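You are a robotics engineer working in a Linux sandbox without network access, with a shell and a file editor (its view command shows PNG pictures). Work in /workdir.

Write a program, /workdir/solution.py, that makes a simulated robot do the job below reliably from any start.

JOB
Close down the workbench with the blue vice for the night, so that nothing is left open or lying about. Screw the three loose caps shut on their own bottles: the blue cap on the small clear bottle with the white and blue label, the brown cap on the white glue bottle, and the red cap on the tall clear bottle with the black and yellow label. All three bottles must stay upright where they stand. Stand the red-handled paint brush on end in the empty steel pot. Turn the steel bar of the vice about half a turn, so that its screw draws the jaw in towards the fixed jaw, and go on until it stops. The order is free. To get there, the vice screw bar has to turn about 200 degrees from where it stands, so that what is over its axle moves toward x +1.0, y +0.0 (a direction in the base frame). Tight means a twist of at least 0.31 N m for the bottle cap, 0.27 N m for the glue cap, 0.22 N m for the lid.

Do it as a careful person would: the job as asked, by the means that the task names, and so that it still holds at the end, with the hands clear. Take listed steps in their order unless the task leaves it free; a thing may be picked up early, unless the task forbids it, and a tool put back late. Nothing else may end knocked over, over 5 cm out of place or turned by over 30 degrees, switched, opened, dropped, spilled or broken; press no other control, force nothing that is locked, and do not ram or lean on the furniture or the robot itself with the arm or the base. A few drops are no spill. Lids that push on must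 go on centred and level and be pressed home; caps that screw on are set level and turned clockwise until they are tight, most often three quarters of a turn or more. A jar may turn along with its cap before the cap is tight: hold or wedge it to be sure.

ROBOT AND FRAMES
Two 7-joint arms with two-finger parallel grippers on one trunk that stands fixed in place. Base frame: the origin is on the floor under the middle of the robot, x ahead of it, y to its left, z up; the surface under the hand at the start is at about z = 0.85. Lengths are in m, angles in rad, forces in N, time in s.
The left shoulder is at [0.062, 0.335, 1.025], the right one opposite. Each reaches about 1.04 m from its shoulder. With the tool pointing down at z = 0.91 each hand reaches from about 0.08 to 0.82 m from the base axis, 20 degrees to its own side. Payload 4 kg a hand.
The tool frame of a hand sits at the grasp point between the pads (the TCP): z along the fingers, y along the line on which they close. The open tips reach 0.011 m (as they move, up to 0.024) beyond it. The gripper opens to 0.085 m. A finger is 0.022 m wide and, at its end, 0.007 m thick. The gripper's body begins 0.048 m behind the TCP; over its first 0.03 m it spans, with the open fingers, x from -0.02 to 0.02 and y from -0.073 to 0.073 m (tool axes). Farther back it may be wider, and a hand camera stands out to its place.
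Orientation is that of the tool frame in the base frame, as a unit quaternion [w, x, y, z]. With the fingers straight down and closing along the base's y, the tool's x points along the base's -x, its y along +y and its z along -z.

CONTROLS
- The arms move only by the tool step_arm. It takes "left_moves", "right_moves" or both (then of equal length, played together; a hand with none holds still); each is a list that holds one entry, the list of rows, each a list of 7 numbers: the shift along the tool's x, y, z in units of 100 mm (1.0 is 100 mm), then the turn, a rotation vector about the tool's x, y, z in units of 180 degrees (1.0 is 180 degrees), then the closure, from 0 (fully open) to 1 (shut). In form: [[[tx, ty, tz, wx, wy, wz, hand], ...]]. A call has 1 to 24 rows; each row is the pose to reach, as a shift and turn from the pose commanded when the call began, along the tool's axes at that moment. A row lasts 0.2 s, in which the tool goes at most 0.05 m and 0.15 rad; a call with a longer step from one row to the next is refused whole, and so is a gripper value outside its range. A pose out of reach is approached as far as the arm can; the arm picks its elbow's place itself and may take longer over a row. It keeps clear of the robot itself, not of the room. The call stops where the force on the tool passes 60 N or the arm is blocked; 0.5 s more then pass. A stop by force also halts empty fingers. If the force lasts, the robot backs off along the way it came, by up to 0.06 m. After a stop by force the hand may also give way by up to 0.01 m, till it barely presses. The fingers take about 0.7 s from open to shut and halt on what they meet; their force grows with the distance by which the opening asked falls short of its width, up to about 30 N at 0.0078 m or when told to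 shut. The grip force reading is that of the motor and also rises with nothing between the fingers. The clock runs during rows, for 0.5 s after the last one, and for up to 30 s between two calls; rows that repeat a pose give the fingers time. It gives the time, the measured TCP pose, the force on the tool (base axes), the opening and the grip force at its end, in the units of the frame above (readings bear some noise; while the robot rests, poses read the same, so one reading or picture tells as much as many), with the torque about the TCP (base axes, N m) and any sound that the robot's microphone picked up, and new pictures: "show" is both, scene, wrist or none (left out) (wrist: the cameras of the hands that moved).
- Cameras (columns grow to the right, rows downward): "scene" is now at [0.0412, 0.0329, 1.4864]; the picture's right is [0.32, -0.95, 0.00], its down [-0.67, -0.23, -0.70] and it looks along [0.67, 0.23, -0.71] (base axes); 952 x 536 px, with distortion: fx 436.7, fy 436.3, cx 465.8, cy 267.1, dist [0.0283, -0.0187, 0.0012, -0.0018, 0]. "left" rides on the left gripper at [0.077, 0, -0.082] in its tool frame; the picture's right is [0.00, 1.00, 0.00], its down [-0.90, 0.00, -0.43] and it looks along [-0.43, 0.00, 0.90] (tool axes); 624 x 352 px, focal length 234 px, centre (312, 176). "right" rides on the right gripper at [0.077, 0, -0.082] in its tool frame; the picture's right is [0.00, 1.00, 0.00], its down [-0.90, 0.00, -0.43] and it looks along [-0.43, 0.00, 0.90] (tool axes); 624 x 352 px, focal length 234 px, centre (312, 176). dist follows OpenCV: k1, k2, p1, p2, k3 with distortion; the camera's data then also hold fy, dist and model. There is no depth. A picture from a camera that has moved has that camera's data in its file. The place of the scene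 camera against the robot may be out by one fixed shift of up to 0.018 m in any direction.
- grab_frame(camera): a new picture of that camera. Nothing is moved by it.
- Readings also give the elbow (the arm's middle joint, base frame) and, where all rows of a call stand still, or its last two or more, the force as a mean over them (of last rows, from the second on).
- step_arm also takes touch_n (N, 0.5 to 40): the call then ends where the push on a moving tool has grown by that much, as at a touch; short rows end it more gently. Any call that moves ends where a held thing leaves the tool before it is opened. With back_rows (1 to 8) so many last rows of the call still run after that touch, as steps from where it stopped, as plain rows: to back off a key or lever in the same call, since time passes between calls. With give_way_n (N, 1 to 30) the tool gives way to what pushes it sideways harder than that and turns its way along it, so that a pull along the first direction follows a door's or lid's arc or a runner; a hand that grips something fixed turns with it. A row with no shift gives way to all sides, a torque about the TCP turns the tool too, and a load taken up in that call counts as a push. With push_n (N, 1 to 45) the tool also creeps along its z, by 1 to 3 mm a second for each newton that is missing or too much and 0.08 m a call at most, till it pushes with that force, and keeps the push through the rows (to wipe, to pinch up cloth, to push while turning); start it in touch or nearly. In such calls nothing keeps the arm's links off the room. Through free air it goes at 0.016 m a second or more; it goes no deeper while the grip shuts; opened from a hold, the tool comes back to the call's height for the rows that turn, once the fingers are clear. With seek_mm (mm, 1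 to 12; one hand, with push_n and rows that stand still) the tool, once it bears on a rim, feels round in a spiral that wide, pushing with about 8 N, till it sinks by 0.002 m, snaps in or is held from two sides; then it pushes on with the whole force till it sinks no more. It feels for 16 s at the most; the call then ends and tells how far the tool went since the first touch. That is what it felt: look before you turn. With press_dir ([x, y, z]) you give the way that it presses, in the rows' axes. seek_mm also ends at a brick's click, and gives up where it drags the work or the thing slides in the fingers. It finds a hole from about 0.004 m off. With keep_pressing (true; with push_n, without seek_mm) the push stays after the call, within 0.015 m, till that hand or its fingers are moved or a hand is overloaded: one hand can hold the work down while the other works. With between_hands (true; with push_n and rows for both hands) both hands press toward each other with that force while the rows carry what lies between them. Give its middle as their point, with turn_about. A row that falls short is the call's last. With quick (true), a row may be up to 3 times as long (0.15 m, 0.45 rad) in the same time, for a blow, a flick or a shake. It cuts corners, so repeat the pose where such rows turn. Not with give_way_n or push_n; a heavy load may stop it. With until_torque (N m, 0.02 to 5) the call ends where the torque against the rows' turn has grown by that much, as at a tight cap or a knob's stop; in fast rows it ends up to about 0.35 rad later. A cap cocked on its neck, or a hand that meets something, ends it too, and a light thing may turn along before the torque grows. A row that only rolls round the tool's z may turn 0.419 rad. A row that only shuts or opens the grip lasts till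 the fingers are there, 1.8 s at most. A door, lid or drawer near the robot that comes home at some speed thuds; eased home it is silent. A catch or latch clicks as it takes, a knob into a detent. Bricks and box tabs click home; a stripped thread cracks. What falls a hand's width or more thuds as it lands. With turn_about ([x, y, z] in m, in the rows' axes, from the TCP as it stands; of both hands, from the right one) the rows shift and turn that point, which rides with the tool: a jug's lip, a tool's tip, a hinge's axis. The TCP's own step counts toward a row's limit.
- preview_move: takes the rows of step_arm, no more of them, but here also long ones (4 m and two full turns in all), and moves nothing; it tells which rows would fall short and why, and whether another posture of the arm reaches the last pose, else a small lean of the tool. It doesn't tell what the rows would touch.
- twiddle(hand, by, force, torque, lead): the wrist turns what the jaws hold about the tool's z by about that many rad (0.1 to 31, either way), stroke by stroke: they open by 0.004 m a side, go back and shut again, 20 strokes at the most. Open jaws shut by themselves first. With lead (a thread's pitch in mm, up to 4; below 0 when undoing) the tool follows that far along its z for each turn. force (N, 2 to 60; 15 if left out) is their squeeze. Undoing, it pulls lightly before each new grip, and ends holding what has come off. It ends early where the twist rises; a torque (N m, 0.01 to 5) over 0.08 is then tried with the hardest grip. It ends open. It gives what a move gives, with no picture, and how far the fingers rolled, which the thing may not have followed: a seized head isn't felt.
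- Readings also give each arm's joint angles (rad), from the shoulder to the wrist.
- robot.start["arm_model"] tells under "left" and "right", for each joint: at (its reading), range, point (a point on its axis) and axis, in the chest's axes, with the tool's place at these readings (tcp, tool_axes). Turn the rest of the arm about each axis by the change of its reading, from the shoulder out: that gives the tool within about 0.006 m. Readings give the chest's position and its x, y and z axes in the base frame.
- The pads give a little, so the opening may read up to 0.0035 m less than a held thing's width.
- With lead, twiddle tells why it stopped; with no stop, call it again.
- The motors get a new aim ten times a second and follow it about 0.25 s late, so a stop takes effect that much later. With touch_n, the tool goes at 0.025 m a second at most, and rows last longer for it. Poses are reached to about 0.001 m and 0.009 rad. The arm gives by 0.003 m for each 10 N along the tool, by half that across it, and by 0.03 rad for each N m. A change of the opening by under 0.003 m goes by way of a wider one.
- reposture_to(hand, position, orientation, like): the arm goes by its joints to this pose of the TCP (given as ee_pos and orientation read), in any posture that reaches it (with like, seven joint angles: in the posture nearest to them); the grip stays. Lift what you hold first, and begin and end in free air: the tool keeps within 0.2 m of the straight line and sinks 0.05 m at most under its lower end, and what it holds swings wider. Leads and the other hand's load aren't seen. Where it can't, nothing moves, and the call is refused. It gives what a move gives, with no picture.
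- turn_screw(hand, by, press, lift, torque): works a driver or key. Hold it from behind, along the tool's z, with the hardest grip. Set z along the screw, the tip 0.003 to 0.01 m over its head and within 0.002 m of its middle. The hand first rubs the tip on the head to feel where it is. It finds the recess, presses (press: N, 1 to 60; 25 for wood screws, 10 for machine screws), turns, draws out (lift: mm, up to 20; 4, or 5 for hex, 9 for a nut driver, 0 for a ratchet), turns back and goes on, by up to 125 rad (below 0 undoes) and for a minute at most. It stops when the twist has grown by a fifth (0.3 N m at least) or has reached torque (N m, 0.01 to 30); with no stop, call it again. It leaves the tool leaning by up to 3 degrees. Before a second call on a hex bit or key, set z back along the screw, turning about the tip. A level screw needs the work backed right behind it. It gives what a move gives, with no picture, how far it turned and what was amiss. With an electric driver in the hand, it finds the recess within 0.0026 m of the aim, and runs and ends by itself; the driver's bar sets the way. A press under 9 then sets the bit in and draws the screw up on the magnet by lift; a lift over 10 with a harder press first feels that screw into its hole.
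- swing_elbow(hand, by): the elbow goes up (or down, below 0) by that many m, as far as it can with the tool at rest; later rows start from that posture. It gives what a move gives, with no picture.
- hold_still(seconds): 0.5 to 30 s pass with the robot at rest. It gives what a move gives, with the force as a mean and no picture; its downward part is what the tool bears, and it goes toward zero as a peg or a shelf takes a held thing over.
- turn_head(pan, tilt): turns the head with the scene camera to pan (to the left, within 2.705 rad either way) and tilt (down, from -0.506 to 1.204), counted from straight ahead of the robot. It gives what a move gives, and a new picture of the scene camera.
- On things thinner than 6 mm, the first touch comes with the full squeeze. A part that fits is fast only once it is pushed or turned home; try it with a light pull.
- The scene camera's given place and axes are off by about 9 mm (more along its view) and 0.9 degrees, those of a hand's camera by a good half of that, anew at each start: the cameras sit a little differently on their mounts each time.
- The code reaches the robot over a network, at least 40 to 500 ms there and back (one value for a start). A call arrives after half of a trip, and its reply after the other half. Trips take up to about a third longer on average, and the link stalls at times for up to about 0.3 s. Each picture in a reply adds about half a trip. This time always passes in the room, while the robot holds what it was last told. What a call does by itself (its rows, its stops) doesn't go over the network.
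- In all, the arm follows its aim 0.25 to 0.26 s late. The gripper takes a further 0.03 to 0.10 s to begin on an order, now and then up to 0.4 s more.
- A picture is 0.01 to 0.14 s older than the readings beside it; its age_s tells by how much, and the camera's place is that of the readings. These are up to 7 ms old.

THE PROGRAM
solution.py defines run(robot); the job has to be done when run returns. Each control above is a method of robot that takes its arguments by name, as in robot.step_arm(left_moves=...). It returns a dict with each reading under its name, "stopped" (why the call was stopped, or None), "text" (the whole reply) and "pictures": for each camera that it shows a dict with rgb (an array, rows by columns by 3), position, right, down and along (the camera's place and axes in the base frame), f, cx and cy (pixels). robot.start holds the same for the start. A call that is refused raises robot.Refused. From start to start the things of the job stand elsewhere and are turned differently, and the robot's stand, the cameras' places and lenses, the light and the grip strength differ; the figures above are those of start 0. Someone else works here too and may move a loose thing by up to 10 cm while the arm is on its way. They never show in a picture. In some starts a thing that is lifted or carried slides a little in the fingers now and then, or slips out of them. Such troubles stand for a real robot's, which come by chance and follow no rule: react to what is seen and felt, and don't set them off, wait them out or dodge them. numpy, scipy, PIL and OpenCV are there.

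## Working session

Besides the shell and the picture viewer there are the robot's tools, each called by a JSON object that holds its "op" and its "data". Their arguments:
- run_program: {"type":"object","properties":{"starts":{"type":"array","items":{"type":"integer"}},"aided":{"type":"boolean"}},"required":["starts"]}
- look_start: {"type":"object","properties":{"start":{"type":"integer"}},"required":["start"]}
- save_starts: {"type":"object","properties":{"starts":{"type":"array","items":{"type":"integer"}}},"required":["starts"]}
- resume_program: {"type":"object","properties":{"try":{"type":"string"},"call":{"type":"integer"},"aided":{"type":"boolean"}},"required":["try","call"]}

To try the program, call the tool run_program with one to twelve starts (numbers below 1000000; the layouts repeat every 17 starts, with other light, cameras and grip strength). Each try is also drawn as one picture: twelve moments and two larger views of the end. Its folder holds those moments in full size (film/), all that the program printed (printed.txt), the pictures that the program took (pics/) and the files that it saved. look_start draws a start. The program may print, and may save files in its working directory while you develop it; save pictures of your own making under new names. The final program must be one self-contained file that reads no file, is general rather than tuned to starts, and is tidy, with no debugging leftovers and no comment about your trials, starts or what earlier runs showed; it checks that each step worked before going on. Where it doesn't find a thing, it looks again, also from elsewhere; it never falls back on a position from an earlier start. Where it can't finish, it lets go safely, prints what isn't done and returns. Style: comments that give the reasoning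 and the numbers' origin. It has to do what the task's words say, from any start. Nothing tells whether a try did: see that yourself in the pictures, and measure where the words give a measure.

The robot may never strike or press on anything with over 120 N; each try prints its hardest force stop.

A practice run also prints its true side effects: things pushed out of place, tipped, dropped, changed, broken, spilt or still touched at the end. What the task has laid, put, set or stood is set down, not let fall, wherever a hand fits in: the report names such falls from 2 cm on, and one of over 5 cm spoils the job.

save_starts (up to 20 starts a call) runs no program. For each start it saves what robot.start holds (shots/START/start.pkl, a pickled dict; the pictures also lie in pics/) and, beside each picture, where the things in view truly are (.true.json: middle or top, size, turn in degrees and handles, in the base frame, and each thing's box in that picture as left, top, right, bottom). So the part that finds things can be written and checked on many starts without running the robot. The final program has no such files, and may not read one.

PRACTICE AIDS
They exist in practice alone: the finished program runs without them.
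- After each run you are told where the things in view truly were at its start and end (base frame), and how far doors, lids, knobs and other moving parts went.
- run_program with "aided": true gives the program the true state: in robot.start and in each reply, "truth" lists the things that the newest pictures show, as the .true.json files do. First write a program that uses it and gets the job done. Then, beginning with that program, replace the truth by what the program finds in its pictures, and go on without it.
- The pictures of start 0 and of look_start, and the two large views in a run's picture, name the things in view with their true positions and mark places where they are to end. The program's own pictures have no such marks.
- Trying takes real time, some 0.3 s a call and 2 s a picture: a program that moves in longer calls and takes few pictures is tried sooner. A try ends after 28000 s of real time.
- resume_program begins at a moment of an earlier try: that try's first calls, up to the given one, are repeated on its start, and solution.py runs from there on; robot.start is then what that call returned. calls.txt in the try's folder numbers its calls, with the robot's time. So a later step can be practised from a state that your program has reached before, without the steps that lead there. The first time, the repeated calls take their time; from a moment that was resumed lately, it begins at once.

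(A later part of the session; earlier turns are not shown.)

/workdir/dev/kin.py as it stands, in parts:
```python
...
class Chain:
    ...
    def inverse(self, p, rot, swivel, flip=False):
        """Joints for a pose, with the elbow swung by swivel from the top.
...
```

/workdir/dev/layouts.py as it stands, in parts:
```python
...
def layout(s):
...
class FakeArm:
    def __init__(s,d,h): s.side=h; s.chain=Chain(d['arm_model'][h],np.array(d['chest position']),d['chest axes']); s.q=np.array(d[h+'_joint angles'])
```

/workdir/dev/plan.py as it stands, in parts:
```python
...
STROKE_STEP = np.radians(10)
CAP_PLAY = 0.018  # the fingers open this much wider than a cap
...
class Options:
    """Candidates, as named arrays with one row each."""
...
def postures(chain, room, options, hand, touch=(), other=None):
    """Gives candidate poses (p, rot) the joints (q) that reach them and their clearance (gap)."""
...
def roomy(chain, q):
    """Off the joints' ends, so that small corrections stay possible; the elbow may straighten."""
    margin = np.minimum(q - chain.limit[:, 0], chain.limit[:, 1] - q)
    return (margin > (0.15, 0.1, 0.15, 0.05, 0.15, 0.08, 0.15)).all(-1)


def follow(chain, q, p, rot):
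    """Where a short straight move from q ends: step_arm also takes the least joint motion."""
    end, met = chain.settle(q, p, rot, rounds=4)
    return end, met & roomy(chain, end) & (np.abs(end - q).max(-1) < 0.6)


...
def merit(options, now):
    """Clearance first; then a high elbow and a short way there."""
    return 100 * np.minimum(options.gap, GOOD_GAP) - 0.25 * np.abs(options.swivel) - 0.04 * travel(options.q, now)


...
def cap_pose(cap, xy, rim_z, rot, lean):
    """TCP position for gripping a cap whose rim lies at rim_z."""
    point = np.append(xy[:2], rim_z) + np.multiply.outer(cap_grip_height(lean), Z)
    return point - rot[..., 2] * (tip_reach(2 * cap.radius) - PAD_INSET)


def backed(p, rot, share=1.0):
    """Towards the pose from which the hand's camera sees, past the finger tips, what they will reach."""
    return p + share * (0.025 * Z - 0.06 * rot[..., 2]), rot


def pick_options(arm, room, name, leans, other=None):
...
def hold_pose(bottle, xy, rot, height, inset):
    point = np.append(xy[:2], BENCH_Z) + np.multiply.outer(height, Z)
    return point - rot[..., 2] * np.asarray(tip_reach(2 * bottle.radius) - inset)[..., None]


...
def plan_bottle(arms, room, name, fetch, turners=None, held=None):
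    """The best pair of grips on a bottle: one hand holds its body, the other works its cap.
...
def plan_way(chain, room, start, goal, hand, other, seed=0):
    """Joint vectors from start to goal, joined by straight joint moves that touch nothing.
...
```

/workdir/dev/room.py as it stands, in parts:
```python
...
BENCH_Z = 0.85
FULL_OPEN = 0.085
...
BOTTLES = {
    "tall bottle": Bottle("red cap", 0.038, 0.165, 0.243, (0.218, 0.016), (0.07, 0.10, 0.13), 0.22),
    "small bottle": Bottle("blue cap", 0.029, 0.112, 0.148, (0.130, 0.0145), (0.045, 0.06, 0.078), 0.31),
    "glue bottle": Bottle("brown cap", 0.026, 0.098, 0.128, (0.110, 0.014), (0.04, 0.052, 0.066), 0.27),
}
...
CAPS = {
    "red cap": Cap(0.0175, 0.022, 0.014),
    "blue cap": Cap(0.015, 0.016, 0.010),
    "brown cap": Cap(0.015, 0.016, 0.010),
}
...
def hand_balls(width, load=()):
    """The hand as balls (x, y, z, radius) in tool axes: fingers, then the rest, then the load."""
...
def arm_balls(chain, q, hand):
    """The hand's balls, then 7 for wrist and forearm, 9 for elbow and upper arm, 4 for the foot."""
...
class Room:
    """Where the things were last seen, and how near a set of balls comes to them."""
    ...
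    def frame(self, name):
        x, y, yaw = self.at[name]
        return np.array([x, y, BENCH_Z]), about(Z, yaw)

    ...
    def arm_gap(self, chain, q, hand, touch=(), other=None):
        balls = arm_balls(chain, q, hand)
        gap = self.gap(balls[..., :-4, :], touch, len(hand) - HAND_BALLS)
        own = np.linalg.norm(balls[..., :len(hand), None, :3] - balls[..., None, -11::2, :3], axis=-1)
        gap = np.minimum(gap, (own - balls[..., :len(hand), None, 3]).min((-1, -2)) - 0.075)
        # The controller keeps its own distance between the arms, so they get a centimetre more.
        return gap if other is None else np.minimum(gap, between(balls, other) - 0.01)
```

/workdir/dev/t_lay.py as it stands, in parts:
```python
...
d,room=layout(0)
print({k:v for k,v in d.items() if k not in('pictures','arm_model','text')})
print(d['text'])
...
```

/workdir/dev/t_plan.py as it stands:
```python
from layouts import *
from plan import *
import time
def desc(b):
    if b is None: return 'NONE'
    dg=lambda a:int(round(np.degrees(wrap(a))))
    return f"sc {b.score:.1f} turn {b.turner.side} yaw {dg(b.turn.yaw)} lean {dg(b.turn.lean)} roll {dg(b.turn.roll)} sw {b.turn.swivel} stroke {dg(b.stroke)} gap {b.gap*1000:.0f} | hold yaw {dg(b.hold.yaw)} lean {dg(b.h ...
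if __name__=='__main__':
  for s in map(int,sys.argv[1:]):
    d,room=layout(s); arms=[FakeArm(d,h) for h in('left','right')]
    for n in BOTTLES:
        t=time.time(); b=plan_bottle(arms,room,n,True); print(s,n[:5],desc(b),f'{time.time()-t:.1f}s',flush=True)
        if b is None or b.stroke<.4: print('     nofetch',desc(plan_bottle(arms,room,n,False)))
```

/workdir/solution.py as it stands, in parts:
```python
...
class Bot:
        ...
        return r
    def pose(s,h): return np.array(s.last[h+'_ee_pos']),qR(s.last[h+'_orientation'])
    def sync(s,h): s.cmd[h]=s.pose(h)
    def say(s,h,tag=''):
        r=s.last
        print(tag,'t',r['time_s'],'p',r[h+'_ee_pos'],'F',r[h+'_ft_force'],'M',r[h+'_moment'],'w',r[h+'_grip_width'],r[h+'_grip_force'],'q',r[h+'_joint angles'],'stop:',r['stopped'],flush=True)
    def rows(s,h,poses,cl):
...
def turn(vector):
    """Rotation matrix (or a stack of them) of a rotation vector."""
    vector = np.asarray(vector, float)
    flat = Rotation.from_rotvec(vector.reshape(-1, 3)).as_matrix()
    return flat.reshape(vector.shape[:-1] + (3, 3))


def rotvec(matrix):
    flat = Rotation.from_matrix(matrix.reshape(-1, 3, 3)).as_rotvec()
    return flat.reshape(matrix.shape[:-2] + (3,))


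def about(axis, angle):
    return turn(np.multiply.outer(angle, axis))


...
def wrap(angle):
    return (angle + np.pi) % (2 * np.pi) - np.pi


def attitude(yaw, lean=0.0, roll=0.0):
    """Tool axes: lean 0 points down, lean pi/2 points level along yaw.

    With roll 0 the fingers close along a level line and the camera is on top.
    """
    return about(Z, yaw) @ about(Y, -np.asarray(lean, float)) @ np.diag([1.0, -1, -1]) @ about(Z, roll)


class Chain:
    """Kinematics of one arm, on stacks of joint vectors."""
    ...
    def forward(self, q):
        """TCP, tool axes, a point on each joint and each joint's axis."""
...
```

```bash
cd /workdir/dev; cat > arm.py <<'E'
from plan import *

# ------------------------------------------------------------------ moving the arms

ROW_SHIFT, ROW_TURN = 0.04, 0.13  # a row may take 0.05 m and 0.15 rad; the rest is room for lag
MOST_ROWS = 24


class Trouble(Exception):
    """A step did not work out; the job it belongs to is begun again from a safe state."""


class Arm:
    """One arm: its latest readings, what it holds, and its moves, all given in the base frame."""

    def __init__(self, body, side):
        self.body, self.room, self.side = body, body.room, side
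        start = body.robot.start
        self.chain = Chain(start["arm_model"][side], np.array(start["chest position"]), start["chest axes"])
        self.opening = FULL_OPEN  # as asked; width is what the fingers read
        self.holds, self.load = None, ()
        self.retreat = []  # poses that lead back out of the present approach

    def read(self, reply):
        self.p, self.q, quaternion, self.force, self.moment, self.width = (
            np.array(reply[f"{self.side}_{key}"], float)
            for key in ("ee_pos", "joint angles", "orientation", "ft_force", "moment", "grip_width"))
        self.rot = Rotation.from_quat(np.roll(quaternion, -1)).as_matrix()

    @property
    def other(self):
        return self.body.arms[self.body.arms[0] is self]

    @property
    def hand(self):
        return hand_balls(float(np.clip(self.width, 0, FULL_OPEN)), self.load)

    @property
    def balls(self):
        return arm_balls(self.chain, self.q, self.hand)

    def play(self, poses, opening=None, **options):
        """Runs through poses and tells why it was stopped, if it was.

        Rows count from the commanded pose, which friction keeps up to 2 mm from the true one. Giving
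        them as differences from the measured pose keeps that error from adding up.
        """
        self.opening = self.opening if opening is None else opening
        for first in range(0, len(poses), MOST_ROWS):
            rows = [[*self.rot.T @ (p - self.p) * 10, *rotvec(self.rot.T @ rot) / np.pi, 1 - self.opening / FULL_OPEN]
                    for p, rot in poses[first:first + MOST_ROWS]]
            reply = self.body.call("step_arm", **{self.side + "_moves": [np.array(rows).tolist()]}, **options)
            if reply["stopped"]:
                return reply["stopped"]
        return None

    def go(self, *poses, step=ROW_SHIFT, **options):
        """Straight lines from pose to pose."""
        rows, (p0, rot0) = [], (self.p, self.rot)
        for p, rot in poses:
            spin = rotvec(rot @ rot0.T)
            count = int(max(np.linalg.norm(p - p0) / step, np.linalg.norm(spin) / ROW_TURN)) + 1
            rows += [(p0 + (p - p0) * s, turn(spin * s) @ rot0) for s in np.arange(1, count + 1) / count]
            p0, rot0 = p, rot
        return self.play(rows, **options)

    def shift(self, by, **options):
        return self.go((self.p + by, self.rot), **options)

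    def trim(self, p, rot, within=0.0005):
        """Takes out what friction leaves of a move, and insists that the pose was reached."""
        for _ in range(4):
            if np.linalg.norm(p - self.p) < within and np.linalg.norm(rotvec(rot @ self.rot.T)) < 0.012:
                return
            if np.linalg.norm(p - self.p) > 0.012 or self.go((p, rot)):
                break
        if np.linalg.norm(p - self.p) > within + 0.002:
            raise Trouble(f"the {self.side} hand did not get to its place")

    def approach(self, *poses, within=0.0005):
        """Goes in among the things, ready to stop at a touch."""
        if self.go(*poses, touch_n=10):
            raise Trouble(f"the {self.side} hand met something on its way in")
        self.trim(*poses[-1], within)

    def rest(self, rows=2, **options):
        """Stands still; the force is then read as a mean."""
        return self.play([(self.p, self.rot)] * rows, **options)

    def grip(self, opening):
        self.rest(1, opening=float(np.clip(opening, 0, FULL_OPEN)))

    def twist(self, centre):
        """Torque on the hand about the upright line through centre."""
        return self.moment[2] + np.cross(self.p - centre, self.force)[2]

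    def back_out(self):
        if self.retreat:
            self.go(*self.retreat)
        self.retreat = []

    def swing(self, goal, splits=2):
        """One straight joint move; the controller refuses wide arcs, so those go in halves."""
        p, rot = self.chain.forward(goal)[:2]
        quaternion = np.roll(Rotation.from_matrix(rot).as_quat(), 1)
        try:
            reply = self.body.robot.reposture_to(hand=self.side, position=p.tolist(), orientation=quaternion.tolist(),
                                                 like=goal.tolist())
        except self.body.robot.Refused as refusal:
            if not splits:
                raise Trouble(f"the {self.side} arm cannot swing there: {refusal}") from None
            for stage in (0.5 * (self.q + goal), goal):
                self.swing(stage, splits - 1)
            return
        self.body.note(reply)
        if reply["stopped"]:
            raise Trouble(f"the {self.side} arm was stopped on its way: {reply['stopped']}")

    def travel(self, goal):
        """Takes the arm to a posture, round the things and the other arm."""
        self.back_out()
        if np.abs(goal - self.q).max() < 0.01:
            return
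        for seed in range(2):
            way = plan_way(self.chain, self.room, self.q, goal, self.hand, self.other.balls, seed)
            if way is not None:
                for q in way:
                    self.swing(q)
                return
        raise Trouble(f"no free way for the {self.side} arm")

    def reach(self, p, rot):
        """Takes the tool to a pose in free air, in the posture that is nearest."""
        options = postures(self.chain, self.room, Options(p=np.array([p]), rot=np.array([rot])), self.hand,
                           other=self.other.balls)
        if not len(options):
            raise Trouble(f"the {self.side} arm has no free posture there")
        self.travel(options.q[merit(options, self.q).argmax()])

    def park(self):
        """High up in front of its shoulder: out of the head camera's way, its own camera on the bench."""
        p = np.array([0.3, 1.05 * self.chain.shoulder[1], 1.42])
        if np.linalg.norm(self.p - p) > 0.02:
            self.reach(p, attitude(-0.9 * self.chain.shoulder[1] + 0.15, np.radians(65)))


class Body:
    """The robot with its two arms, which every reply brings up to date."""

    def __init__(self, robot, room):
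        self.robot, self.room = robot, room
        self.arms = [Arm(self, "left"), Arm(self, "right")]
        self.note(robot.start)

    def note(self, reply):
        self.reply = reply
        for arm in self.arms:
            arm.read(reply)
        return reply

    def call(self, control, **arguments):
        try:
            return self.note(getattr(self.robot, control)(**arguments))
        except self.robot.Refused as refusal:
            raise Trouble(f"{control} was refused: {refusal}") from None
E
cat > fake.py <<'E'
from arm import *
import pickle, time
np.set_printoptions(precision=4,suppress=True,linewidth=170)
TNAMES={'alcohol bottle':'small bottle','round glue bottle':'glue bottle','sugar soap bottle':'tall bottle','brush pot':'pot','glue cap':'brown cap','bottle cap':'blue cap','lid':'red cap','wood stain tin':'tin','spray can':'spray can','paint brush':'brush','vice screw bar':'vice'}
class Eyes:
    """truth stub"""
    def __init__(s,body):
        s.body,s.room=body,body.room; s.T={}; s.n=0; s.seen=set()
        s.take(body.robot.start,'start')
    def take(s,r,tag):
        s.seen=set()
        for t in r.get('truth',[]):
            n=TNAMES.get(t['name'])
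            if n is None or (n=='red cap' and t['size'][0]>.05): continue
            s.T[n]=t; s.seen.add(n)
            if n=='vice': s.room.at[n]=np.array([*t['centre'][:2],np.arctan2(t['axis'][0],-t['axis'][1])]); continue
            if any(a.holds==n for a in s.body.arms) or t['foot_top_z'][0]>.86 or (n=='brush' and s.room.brush_in_pot): continue
            new=np.array([*t['centre'][:2],np.radians(t['yaw'])]) if n=='brush' else np.array(t['centre'][:2])
            if n in s.room.at and np.linalg.norm(new[:2]-s.room.at[n][:2])>.004: print('   MOVED',n,s.room.at[n],new,'t',s.body.reply['time_s'],[a.p for a in s.body.arms])
            s.room.at[n]=new
        rec=dict(tag=tag,pictures=r['pictures'],truth=r.get('truth'),reply={k:v for k,v in s.body.reply.items() if k not in('pictures','truth')},holds=[a.holds for a in s.body.arms])
        pickle.dump(rec,open(f'v{s.n:03d}.pkl','wb')); s.n+=1
    def look(s,*cams,tag=''):
        for c in cams: s.take(s.body.robot.grab_frame(camera=c),tag)
    def survey(s):
        d=np.radians
        L,R=s.body.arms
        L.park(); s.look('left',tag='survey')
        for p,rot in (([.45,-.1,1.22],attitude(0,d(25))),([.75,0,1.22],attitude(.3,d(45))),([.55,.1,1.22],attitude(1.2,d(45)))):
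            R.reach(np.array(p),rot); s.look('right',tag='survey')
        R.park(); s.look('right',tag='survey')
        for p,rot in (([.45,.25,1.22],attitude(0,d(25))),([.75,.25,1.22],attitude(-.2,d(45))),([.55,.1,1.22],attitude(-1.,d(45)))):
            L.reach(np.array(p),rot); s.look('left',tag='survey')
        L.park(); s.body.note(s.body.robot.turn_head(pan=.2,tilt=.78)); s.take(s.body.reply,'survey')
        o,A=s.room.frame('vice')
        s.room.at.setdefault('tin',(o+A@[.07,.574,0])[:2]); s.room.at.setdefault('spray can',(o+A@[.37,.594,0])[:2])
        print('survey',s.room.at)
    def glance(s): s.look('scene',tag='glance')
    def pinpoint(s,arm,name):
        s.look(arm.side,tag='pin '+name)
        if name not in s.seen: print('   not in truth',name)
        return True
    def held_cap(s,arm,name):
        s.look(arm.side,tag='held '+name); t=s.T[name]
        rim=arm.rot.T@(np.array(t['centre'])-Z*t['size'][2]/2-arm.p)
        print('   held',name,name in s.seen,rim,'tilt',t['tilt'])
        return rim if np.linalg.norm(rim)<.04 else None
    def bar_angle(s,arm):
        s.look(arm.side,tag='bar'); return np.radians(s.T['vice']['now']-180)
    def show(s,*names):
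        for n in names: print('   T',{k:v for k,v in s.T.get(n,{}).items() if k in('name','centre','yaw','tilt','foot_top_z','now')})
def say(a,tag=''):
    print(tag,a.side,'t',a.body.reply['time_s'],'p',a.p,'F',a.force,'M',a.moment,'w',a.width,'stop:',(a.body.reply['stopped'] or '')[:70],flush=True)
def desc(b):
    if b is None: return 'NONE'
    dg=lambda a:int(round(np.degrees(wrap(a))))
    return f"sc {b.score:.1f} turn {b.turner.side} yaw {dg(b.turn.yaw)} lean {dg(b.turn.lean)} roll {dg(b.turn.roll)} sw {b.turn.swivel} stroke {dg(b.stroke)} gap {b.gap*1000:.0f} | hold yaw {dg(b.hold.yaw)} lean {dg(b.hold.lean)} roll {dg(b.hold.roll)} h {b.hold.height} in {b.hold.inset} sw {b.hold.swivel} gap {b.hold.gap*1000:.0f}"
E
cat > build.py <<'E'
import sys,re
mods=sys.argv[1:]
OWN={'kin','room','plan','arm','fake','cam','eyes','jobs','head','find','calib','dbg'}
imports=[];body=[];doc=''
for m in mods:
    src=open(f'/workdir/dev/{m}.py').read()
    if m=='head': doc=src; continue
    out=[]
    for l in src.split('\n'):
        if re.match(r'(import|from) ',l):
            if l.split()[1] not in OWN and l not in imports: imports.append(l)
        else: out.append(l)
    body.append('\n'.join(out).strip('\n'))
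std=[l for l in imports if l.split()[1].split('.')[0] not in('numpy','scipy','cv2')]
third=[l for l in imports if l not in std]
key=lambda l:(l.startswith('from'),l)
open('/workdir/solution.py','w').write(doc+'\n'.join(sorted(std,key=key))+'\n\n'+'\n'.join(sorted(third,key=key))+'\n\n'+'\n\n\n'.join(body)+'\n')
import py_compile; py_compile.compile('/workdir/solution.py',doraise=True,cfile='/tmp/x.pyc')
E
sed -i 's/(0.07, 0.10, 0.13), 0.22/(0.07, 0.10, 0.125, 0.142), 0.22/' room.py
cat > e5.py <<'E'
def run(robot):
    room=Room(); body=Body(robot,room); eyes=Eyes(body); eyes.survey()
    for name in ('tall bottle','small bottle','glue bottle'):
        bottle=BOTTLES[name]; cap=CAPS[bottle.cap]
        plan=plan_bottle(body.arms,room,name,True); print(name,desc(plan),flush=True)
        T,H=plan.turner,plan.holder
        picks=pick_options(T,room,bottle.cap,[plan.turn.lean],H.balls); picks=picks[picks.roll==plan.turn.roll]
        pick=picks[(merit(picks,T.q)-.04*travel(picks.q,plan.turn.q)).argmax()]
        T.grip(2*cap.radius+CAP_PLAY); T.travel(pick.end); say(T,'look'); print(T.q-pick.end)
        eyes.pinpoint(T,bottle.cap)
        p=cap_pose(cap,room.at[bottle.cap],BENCH_Z,pick.rot,pick.lean)
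        T.go(backed(p,pick.rot,.3)); T.approach((p,pick.rot)); say(T,'at cap'); print(T.p-p)
        T.grip(0); say(T,'gripped'); T.holds=bottle.cap; room.at.pop(bottle.cap)
        T.go((p+.01*Z,pick.rot),backed(p,pick.rot)); eyes.held_cap(T,bottle.cap)
        T.load=[(0,0,.012,.02)]
        T.travel(plan.turn.end); say(T,'over'); eyes.pinpoint(T,name); rim=eyes.held_cap(T,bottle.cap)
        H.travel(plan.hold.end); say(H,'hold look'); eyes.pinpoint(H,name)
        hp=hold_pose(bottle,room.at[name],plan.hold.rot,plan.hold.height,plan.hold.inset)
        H.approach((hp,plan.hold.rot)); H.grip(0); say(H,'holds'); eyes.pinpoint(T,name); eyes.show(name)
        rim=eyes.held_cap(T,bottle.cap); rot=plan.turn.rot
        top=BENCH_Z+bottle.top
        pose=lambda z:(np.append(room.at[name],z)-rot@rim,rot)
        T.go(pose(top+.008)); T.approach(pose(top+.003))
        T.go(pose(top-.02),step=.002,touch_n=5); say(T,'down'); print('depth',top-(T.p+T.rot@rim)[2])
        if top-(T.p+T.rot@rim)[2]<.005:
            T.rest(4,push_n=8,seek_mm=5,press_dir=(T.rot.T@-Z).tolist()); say(T,'seek'); print(body.reply['text'][:300]); print('depth',top-(T.p+T.rot@rim)[2])
        eyes.look(T.side,tag='seated'); eyes.show(name,bottle.cap); say(H)
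        total=0; done=False
        while not done and total<600:
            c=T.p+T.rot@rim; p0,r0=T.p,T.rot; t0=T.twist(c); h0=H.twist(c)
            for k in range(int(round(plan.stroke/STROKE_STEP))):
                poses=[(c+about(Z,-a)@(T.p-c)-Z*.004*a/2/np.pi,about(Z,-a)@T.rot) for a in np.radians([5,10,10])]
                T.play(poses); total+=10
                print(total,'ang %.1f tw %.3f hold %.3f'%(np.degrees(rotvec(T.rot@r0.T)[2]),T.twist(c),H.twist(c)),'F',T.force,'z %.4f'%(T.p+T.rot@rim)[2],'dxy',(T.p+T.rot@rim-c)[:2],body.reply['stopped'])
                if abs(T.twist(c))>.15: eyes.look(T.side,tag='tight'); eyes.show(name,bottle.cap)
                if abs(T.twist(c))>.42: done=True; break
            T.grip(2*cap.radius+CAP_PLAY); eyes.look(T.side,tag='stroke'); eyes.show(name,bottle.cap)
            if done: break
            c=np.append(room.at[name],c[2]); back=rotvec(r0@T.rot.T)[2]; n=int(back/.13)+1
            T.play([(c+about(Z,a)@(T.p-c),about(Z,a)@T.rot) for a in np.arange(1,n+1)/n*back])
            T.trim(np.append(p0[:2],T.p[2]),r0); T.grip(0); say(T,'regrip')
        T.holds=None; T.load=()
        p,rot=T.p+(cap.sink+.005)*Z,T.rot
        T.go((p,rot),backed(p,rot)); H.grip(FULL_OPEN); H.shift(-(bottle.radius+.05)*H.rot[:,2])
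        eyes.look(T.side,tag='after'); eyes.show(name,bottle.cap)
        T.park(); H.park()
E
python3 build.py kin room plan arm fake e5 && echo ok
```

```text
ok
```

{"op": "run_program", "data": {"starts": [0], "aided": true}}

```text
start 0: the program crashed; ended at 0 s after 0 calls; force stops 0; side effects: none; picture: runs/006_start0/film.png
truly, at the start (base frame, m): alcohol bottle middle [0.608, 0.326, 0.924], turned -96.0 degrees; round glue bottle middle [0.333, 0.087, 0.914], turned 128.0 degrees; sugar soap bottle middle [0.878, 0.257, 0.971], turned -116.0 degrees; paint brush middle [0.568, -0.082, 0.856], turned -150.0 degrees; brush pot middle [0.887, -0.064, 0.89], turned 179.0 degrees; vice screw bar middle [0.38, -0.199, 0.896], turned to 200.0 degrees (shut 0.0, open 200.0); vice jaw middle [0.38, -0.124, 0.92], slid to 0.0033 (shut 0.0, open 0.08); wood stain tin middle [0.45, 0.375, 0.909], turned -10.0 degrees; glue cap middle [0.544, 0.07, 0.858], turned -90.0 degrees
truly, at the end (base frame, m): alcohol bottle middle [0.608, 0.326, 0.924], turned -96.0 degrees; round glue bottle middle [0.333, 0.087, 0.914], turned 128.0 degrees; sugar soap bottle middle [0.878, 0.257, 0.971], turned -116.0 degrees; paint brush middle [0.568, -0.082, 0.856], turned -150.0 degrees; brush pot middle [0.887, -0.064, 0.89], turned 179.0 degrees; vice screw bar middle [0.38, -0.199, 0.896], turned to 200.0 degrees (shut 0.0, open 200.0); vice jaw middle [0.38, -0.124, 0.92], slid to 0.0033 (shut 0.0, open 0.08); wood stain tin middle [0.45, 0.375, 0.909], turned -10.0 degrees; glue cap middle [0.544, 0.07, 0.858], turned -90.0 degrees
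truly, parts that move: vice screw bar turns from 0 (shut) to 200 (open) degrees: 200 at the start, 200 to 200 on the way, 200 at the end; vice jaw slides from 0 (shut) to 80 (open) mm: 3.3 at the start, 3.3 to 3.3 on the way, 3.3 at the end
Traceback (most recent call last):
  File "solution.py", line 797, in run
    room=Room(); body=Body(robot,room); eyes=Eyes(body); eyes.survey()
                                                         ~~~~~~~~~~~^^
  File "solution.py", line 764, in survey
    L.park(); s.look('left',tag='survey')
    ~~~~~~^^
  File "solution.py", line 715, in park
    self.reach(p, attitude(-0.9 * self.chain.shoulder[1] + 0.15, np.radians(65)))
    ~~~~~~~~~~^^^^^^^^^^^^^^^^^^^^^^^^^^^^^^^^^^^^^^^^^^^^^^^^^^^^^^^^^^^^^^^^^^^
  File "solution.py", line 708, in reach
    raise Trouble(f"the {self.side} arm has no free posture there")
<run_path>.Trouble: the left arm has no free posture there
```

```bash
cd /workdir/dev; cat > t1.py <<'E'
from t_plan import *
d,room=layout(0); arms=[FakeArm(d,h) for h in('left','right')]
c=arms[0].chain; print(c.shoulder,c.upper,c.fore,c.hand)
for a in arms:
  for p,lean in (([.3,.35,1.42],65),([.3,.3,1.45],70),([.35,.33,1.45],60),([.3,.33,1.5],55)):
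    p=np.array(p)*[1,np.sign(a.chain.shoulder[1]),1]; rot=attitude(-0.9*a.chain.shoulder[1]+.15,np.radians(lean))
    q,ok=a.chain.inverse(p,rot,0.)
    print(a.side,p,lean,q,ok,roomy(a.chain,q),room.arm_gap(a.chain,q,hand_balls(.085)),np.linalg.norm(p-c.hand*rot[:,2]-a.chain.shoulder))
E
python3 t1.py; grep -n "left \[0.3\|right \[0.3," -A1 ../runs/004_start0/printed.txt | cut -c1-200
```

```text
[0.06  0.33  1.025] 0.42075857164253727 0.31437864855694353 0.3094999997134429
left [0.3  0.35 1.42] 65 [-1.688 -0.51   0.106  1.549 -1.284  2.022  1.192] False False -0.011457346 0.5306835490826304
left [0.3  0.3  1.45] 70 [-2.697 -0.434  0.253  1.76  -2.505  2.022  0.539] False False 0.015924094 0.5331599224161844
left [0.35 0.33 1.45] 60 [-1.009 -0.473  0.004  1.333 -0.918  1.636  0.771] True True 0.002637826 0.5816076512198124
left [0.3  0.33 1.5 ] 55 [-1.545 -0.344  0.069  0.949 -1.308  2.022  0.747] False False 0.026333 0.6536745698961409
right [ 0.3  -0.35  1.42] 65 [-1.438 -0.355  0.11   1.492 -1.262  2.022  1.314] False False 0.02502228 0.5445744778429791
right [ 0.3  -0.3   1.45] 70 [-1.427 -0.448  0.125  1.512 -1.386  2.022  1.184] False False -0.0021432117 0.539860244752402
right [ 0.35 -0.33  1.45] 60 [-1.176 -0.319  0.004  1.28  -1.153  1.903  1.047] True True 0.038018163 0.5931646990813322
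right [ 0.3  -0.33  1.5 ] 55 [-1.274 -0.215  0.111  0.898 -1.305  2.022  0.851] False False 0.0808557 0.6617434790070724
```

```bash
cd /workdir/dev; python3 - <<'E'
s=open('arm.py').read()
a=s.index('    def park(self):'); b=s.index('class Body')
s=s[:a]+'''    def park(self):
        """High up in front of its shoulder: out of the head camera's way, its own camera on the bench."""
        self.travel(np.array([0.15 if self.side == "left" else -0.3, -0.3, 0, 1.2, 0, 1.5, 0]))


'''+s[b:]
s=s.replace("if np.abs(goal - self.q).max() < 0.01:\n            return","if np.linalg.norm(self.chain.forward(goal)[0] - self.p) < 0.003 and np.abs(goal - self.q).max() < 0.25:\n            return")
open('arm.py','w').write(s)
E
cat > t1.py <<'E'
from t_plan import *
for s in range(17):
  d,room=layout(s); arms=[FakeArm(d,h) for h in('left','right')]
  out=[]
  for a in arms:
    q=np.array([0.15 if a.side == "left" else -0.3, -0.3, 0, 1.2, 0, 1.5, 0])
    t=time.time(); w=plan_way(a.chain,room,a.q,q,hand_balls(.085),arm_balls(arms[a is arms[0]].chain,arms[a is arms[0]].q,hand_balls(.085)))
    out+=[a.chain.forward(q)[0],round(float(room.arm_gap(a.chain,q,hand_balls(.085))),3),None if w is None else len(w),round(time.time()-t,2)]
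  print(s,out,d['left_ee_pos'],d['right_ee_pos'])
E
python3 t1.py; python3 build.py kin room plan arm fake e5
```

```text
0 [array([0.387, 0.279, 1.394]), 0.057, 1, 0.03, array([ 0.377, -0.427,  1.394]), 0.107, 1, 0.03] [0.3329, 0.175, 1.204] [0.3584, -0.1146, 1.2039]
1 [array([0.387, 0.279, 1.394]), 0.107, 1, 0.04, array([ 0.376, -0.427,  1.394]), 0.107, 1, 0.04] [0.3156, 0.2046, 1.204] [0.3677, -0.0783, 1.2313]
2 [array([0.387, 0.279, 1.394]), 0.106, 2, 0.1, array([ 0.377, -0.427,  1.394]), 0.107, 1, 0.04] [0.3733, 0.2685, 1.2038] [0.4599, -0.0073, 1.2045]
3 [array([0.387, 0.279, 1.394]), 0.107, 1, 0.04, array([ 0.376, -0.427,  1.394]), 0.107, 1, 0.04] [0.3594, 0.287, 1.2041] [0.371, -0.0625, 1.2041]
4 [array([0.387, 0.279, 1.394]), 0.106, 1, 0.04, array([ 0.376, -0.427,  1.394]), 0.107, 1, 0.04] [0.2711, 0.2606, 1.261] [0.4585, -0.036, 1.2046]
5 [array([0.387, 0.279, 1.394]), 0.156, 1, 0.04, array([ 0.376, -0.427,  1.394]), 0.107, 1, 0.04] [0.308, 0.3411, 1.2447] [0.459, -0.0276, 1.2042]
6 [array([0.387, 0.279, 1.394]), 0.157, 1, 0.04, array([ 0.377, -0.427,  1.394]), 0.107, 1, 0.02] [0.2778, 0.2538, 1.2699] [0.4563, -0.0561, 1.2043]
7 [array([0.387, 0.279, 1.394]), 0.107, 1, 0.03, array([ 0.377, -0.427,  1.394]), 0.107, 1, 0.04] [0.3584, 0.2882, 1.2038] [0.3753, -0.0188, 1.2364]
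8 [array([0.387, 0.279, 1.394]), 0.162, 1, 0.03, array([ 0.377, -0.426,  1.394]), 0.089, 1, 0.03] [0.3593, 0.112, 1.2041] [0.3358, -0.17, 1.2042]
9 [array([0.387, 0.279, 1.394]), 0.056, 1, 0.04, array([ 0.376, -0.427,  1.394]), 0.107, 1, 0.04] [0.3158, 0.2042, 1.2039] [0.3585, -0.1142, 1.204]
10 [array([0.387, 0.279, 1.394]), 0.157, 1, 0.04, array([ 0.376, -0.427,  1.394]), 0.107, 1, 0.03] [0.2623, 0.3777, 1.2439] [0.3758, 0.016, 1.2042]
11 [array([0.387, 0.279, 1.394]), 0.106, 2, 0.07, array([ 0.377, -0.427,  1.394]), 0.107, 1, 0.03] [0.3351, 0.3147, 1.2317] [0.3713, -0.0594, 1.2042]
12 [array([0.387, 0.279, 1.394]), 0.106, 1, 0.03, array([ 0.377, -0.427,  1.394]), 0.107, 1, 0.03] [0.29, 0.2401, 1.238] [0.4596, -0.0151, 1.2039]
13 [array([0.387, 0.279, 1.394]), 0.157, 1, 0.04, array([ 0.377, -0.427,  1.394]), 0.107, 1, 0.03] [0.285, 0.2458, 1.2369] [0.4594, -0.0188, 1.2041]
14 [array([0.387, 0.279, 1.394]), 0.106, 2, 0.09, array([ 0.376, -0.427,  1.394]), 0.107, 1, 0.04] [0.369, 0.2746, 1.2042] [0.4572, -0.0495, 1.204]
15 [array([0.387, 0.279, 1.394]), 0.107, 2, 0.05, array([ 0.376, -0.427,  1.394]), 0.107, 1, 0.04] [0.3091, 0.3404, 1.224] [0.376, 0.013, 1.2043]
16 [array([0.387, 0.279, 1.394]), 0.056, 1, 0.04, array([ 0.376, -0.427,  1.394]), 0.107, 1, 0.04] [0.338, 0.1654, 1.2041] [0.366, -0.0869, 1.204]
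```

{"op": "run_program", "data": {"starts": [0], "aided": true}}

```text
start 0: the program crashed; ended at 359 s after 218 calls; force stops 0; side effects: glue/cap is still touched; picture: runs/007_start0/film.png
truly, at the start (base frame, m): alcohol bottle middle [0.608, 0.326, 0.924], turned -96.0 degrees; round glue bottle middle [0.333, 0.087, 0.914], turned 128.0 degrees; sugar soap bottle middle [0.878, 0.257, 0.971], turned -116.0 degrees; paint brush middle [0.568, -0.082, 0.856], turned -150.0 degrees; brush pot middle [0.887, -0.064, 0.89], turned 179.0 degrees; vice screw bar middle [0.38, -0.199, 0.896], turned to 200.0 degrees (shut 0.0, open 200.0); vice jaw middle [0.38, -0.124, 0.92], slid to 0.0033 (shut 0.0, open 0.08); wood stain tin middle [0.45, 0.375, 0.909], turned -10.0 degrees; glue cap middle [0.544, 0.07, 0.858], turned -90.0 degrees
truly, at the end (base frame, m): alcohol bottle middle [0.608, 0.325, 0.924], turned -95.0 degrees; round glue bottle middle [0.333, 0.087, 0.914], turned 128.0 degrees; sugar soap bottle middle [0.878, 0.257, 0.971], turned -116.0 degrees; paint brush middle [0.568, -0.082, 0.856], turned -150.0 degrees; brush pot middle [0.887, -0.064, 0.89], turned 179.0 degrees; vice screw bar middle [0.38, -0.199, 0.896], turned to 200.0 degrees (shut 0.0, open 200.0); glue cap middle [0.333, 0.088, 1.076], turned -78.0 degrees; vice jaw middle [0.38, -0.124, 0.92], slid to 0.0033 (shut 0.0, open 0.08); wood stain tin middle [0.45, 0.375, 0.909], turned -10.0 degrees; bottle cap middle [0.608, 0.325, 0.994], turned 50.0 degrees
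truly, parts that move: vice screw bar turns from 0 (shut) to 200 (open) degrees: 200 at the start, 200 to 200 on the way, 200 at the end; vice jaw slides from 0 (shut) to 80 (open) mm: 3.3 at the start, 3.3 to 3.3 on the way, 3.3 at the end
0.0006  0.0008] None
240 ang -39.8 tw 0.049 hold -0.040 F [ 1.  -0.6  1.8] z 0.9798 dxy [-0.0002  0.0006] None
250 ang -49.3 tw 0.249 hold -0.184 F [ 0.5 -0.7  2.6] z 0.9798 dxy [0.0002 0.0008] None
   T {'name': 'alcohol bottle', 'centre': [0.608, 0.326, 0.924], 'yaw': -95.0, 'tilt': 1, 'foot_top_z': [0.85, 0.999]}
   T {'name': 'bottle cap', 'centre': [0.608, 0.327, 0.994], 'yaw': 59.0, 'tilt': 1, 'foot_top_z': [0.986, 1.002]}
260 ang -59.1 tw 0.446 hold -0.442 F [2.5 0.3 1.1] z 0.9797 dxy [0.0002 0.001 ] None
   T {'name': 'alcohol bottle', 'centre': [0.608, 0.326, 0.924], 'yaw': -96.0, 'tilt': 1, 'foot_top_z': [0.85, 0.999]}
   T {'name': 'bottle cap', 'centre': [0.608, 0.327, 0.994], 'yaw': 49.0, 'tilt': 1, 'foot_top_z': [0.986, 1.002]}
   T {'name': 'alcohol bottle', 'centre': [0.609, 0.326, 0.924], 'yaw': -95.0, 'tilt': 1, 'foot_top_z': [0.85, 0.999]}
   T {'name': 'bottle cap', 'centre': [0.608, 0.326, 0.994], 'yaw': 50.0, 'tilt': 1, 'foot_top_z': [0.986, 1.002]}
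   T {'name': 'alcohol bottle', 'centre': [0.608, 0.325, 0.924], 'yaw': -95.0, 'tilt': 0, 'foot_top_z': [0.85, 0.998]}
   T {'name': 'bottle cap', 'centre': [0.608, 0.325, 0.994], 'yaw': 50.0, 'tilt': 0, 'foot_top_z': [0.986, 1.002]}
glue bottle sc 6.8 turn left yaw 28 lean 0 roll 0 sw 0.0 stroke 90 gap 25 | hold yaw -13 lean 65 roll -180 h 0.052 in 0.007 sw 0.45 gap 27
look left t 348.9 p [0.5445 0.0707 0.9606] F [-0.5  0.   0.1] M [-0.01  0.01  0.  ] w 0.0485 stop: 
[ 0.0131  0.      0.0233 -0.0005 -0.0116  0.001   0.0098]
at cap left t 353.6 p [0.5438 0.0698 0.8758] F [ 0.1  0.4 -0.3] M [ 0.   -0.02  0.  ] w 0.0485 stop: 
[-0.0002 -0.0002  0.0001]
gripped left t 354.9 p [0.5438 0.0707 0.876 ] F [-0.4  0.   0.2] M [-0.01  0.03  0.03] w 0.0291 stop: 
   held brown cap True [-0.0003 -0.0003  0.0257] tilt 0
over left t 358.8 p [0.3326 0.0876 1.094 ] F [ 0.3 -0.7 -1.2] M [-0.02 -0.04  0.01] w 0.0291 stop: 
   held brown cap True [ 0.0006 -0.0001  0.026 ] tilt 0
Traceback (most recent call last):
  File "solution.py", line 810, in run
    H.travel(plan.hold.end); say(H,'hold look'); eyes.pinpoint(H,name)
    ~~~~~~~~^^^^^^^^^^^^^^^
  File "solution.py", line 701, in travel
    raise Trouble(f"no free way for the {self.side} arm")
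<run_path>.Trouble: no free way for the right arm
```

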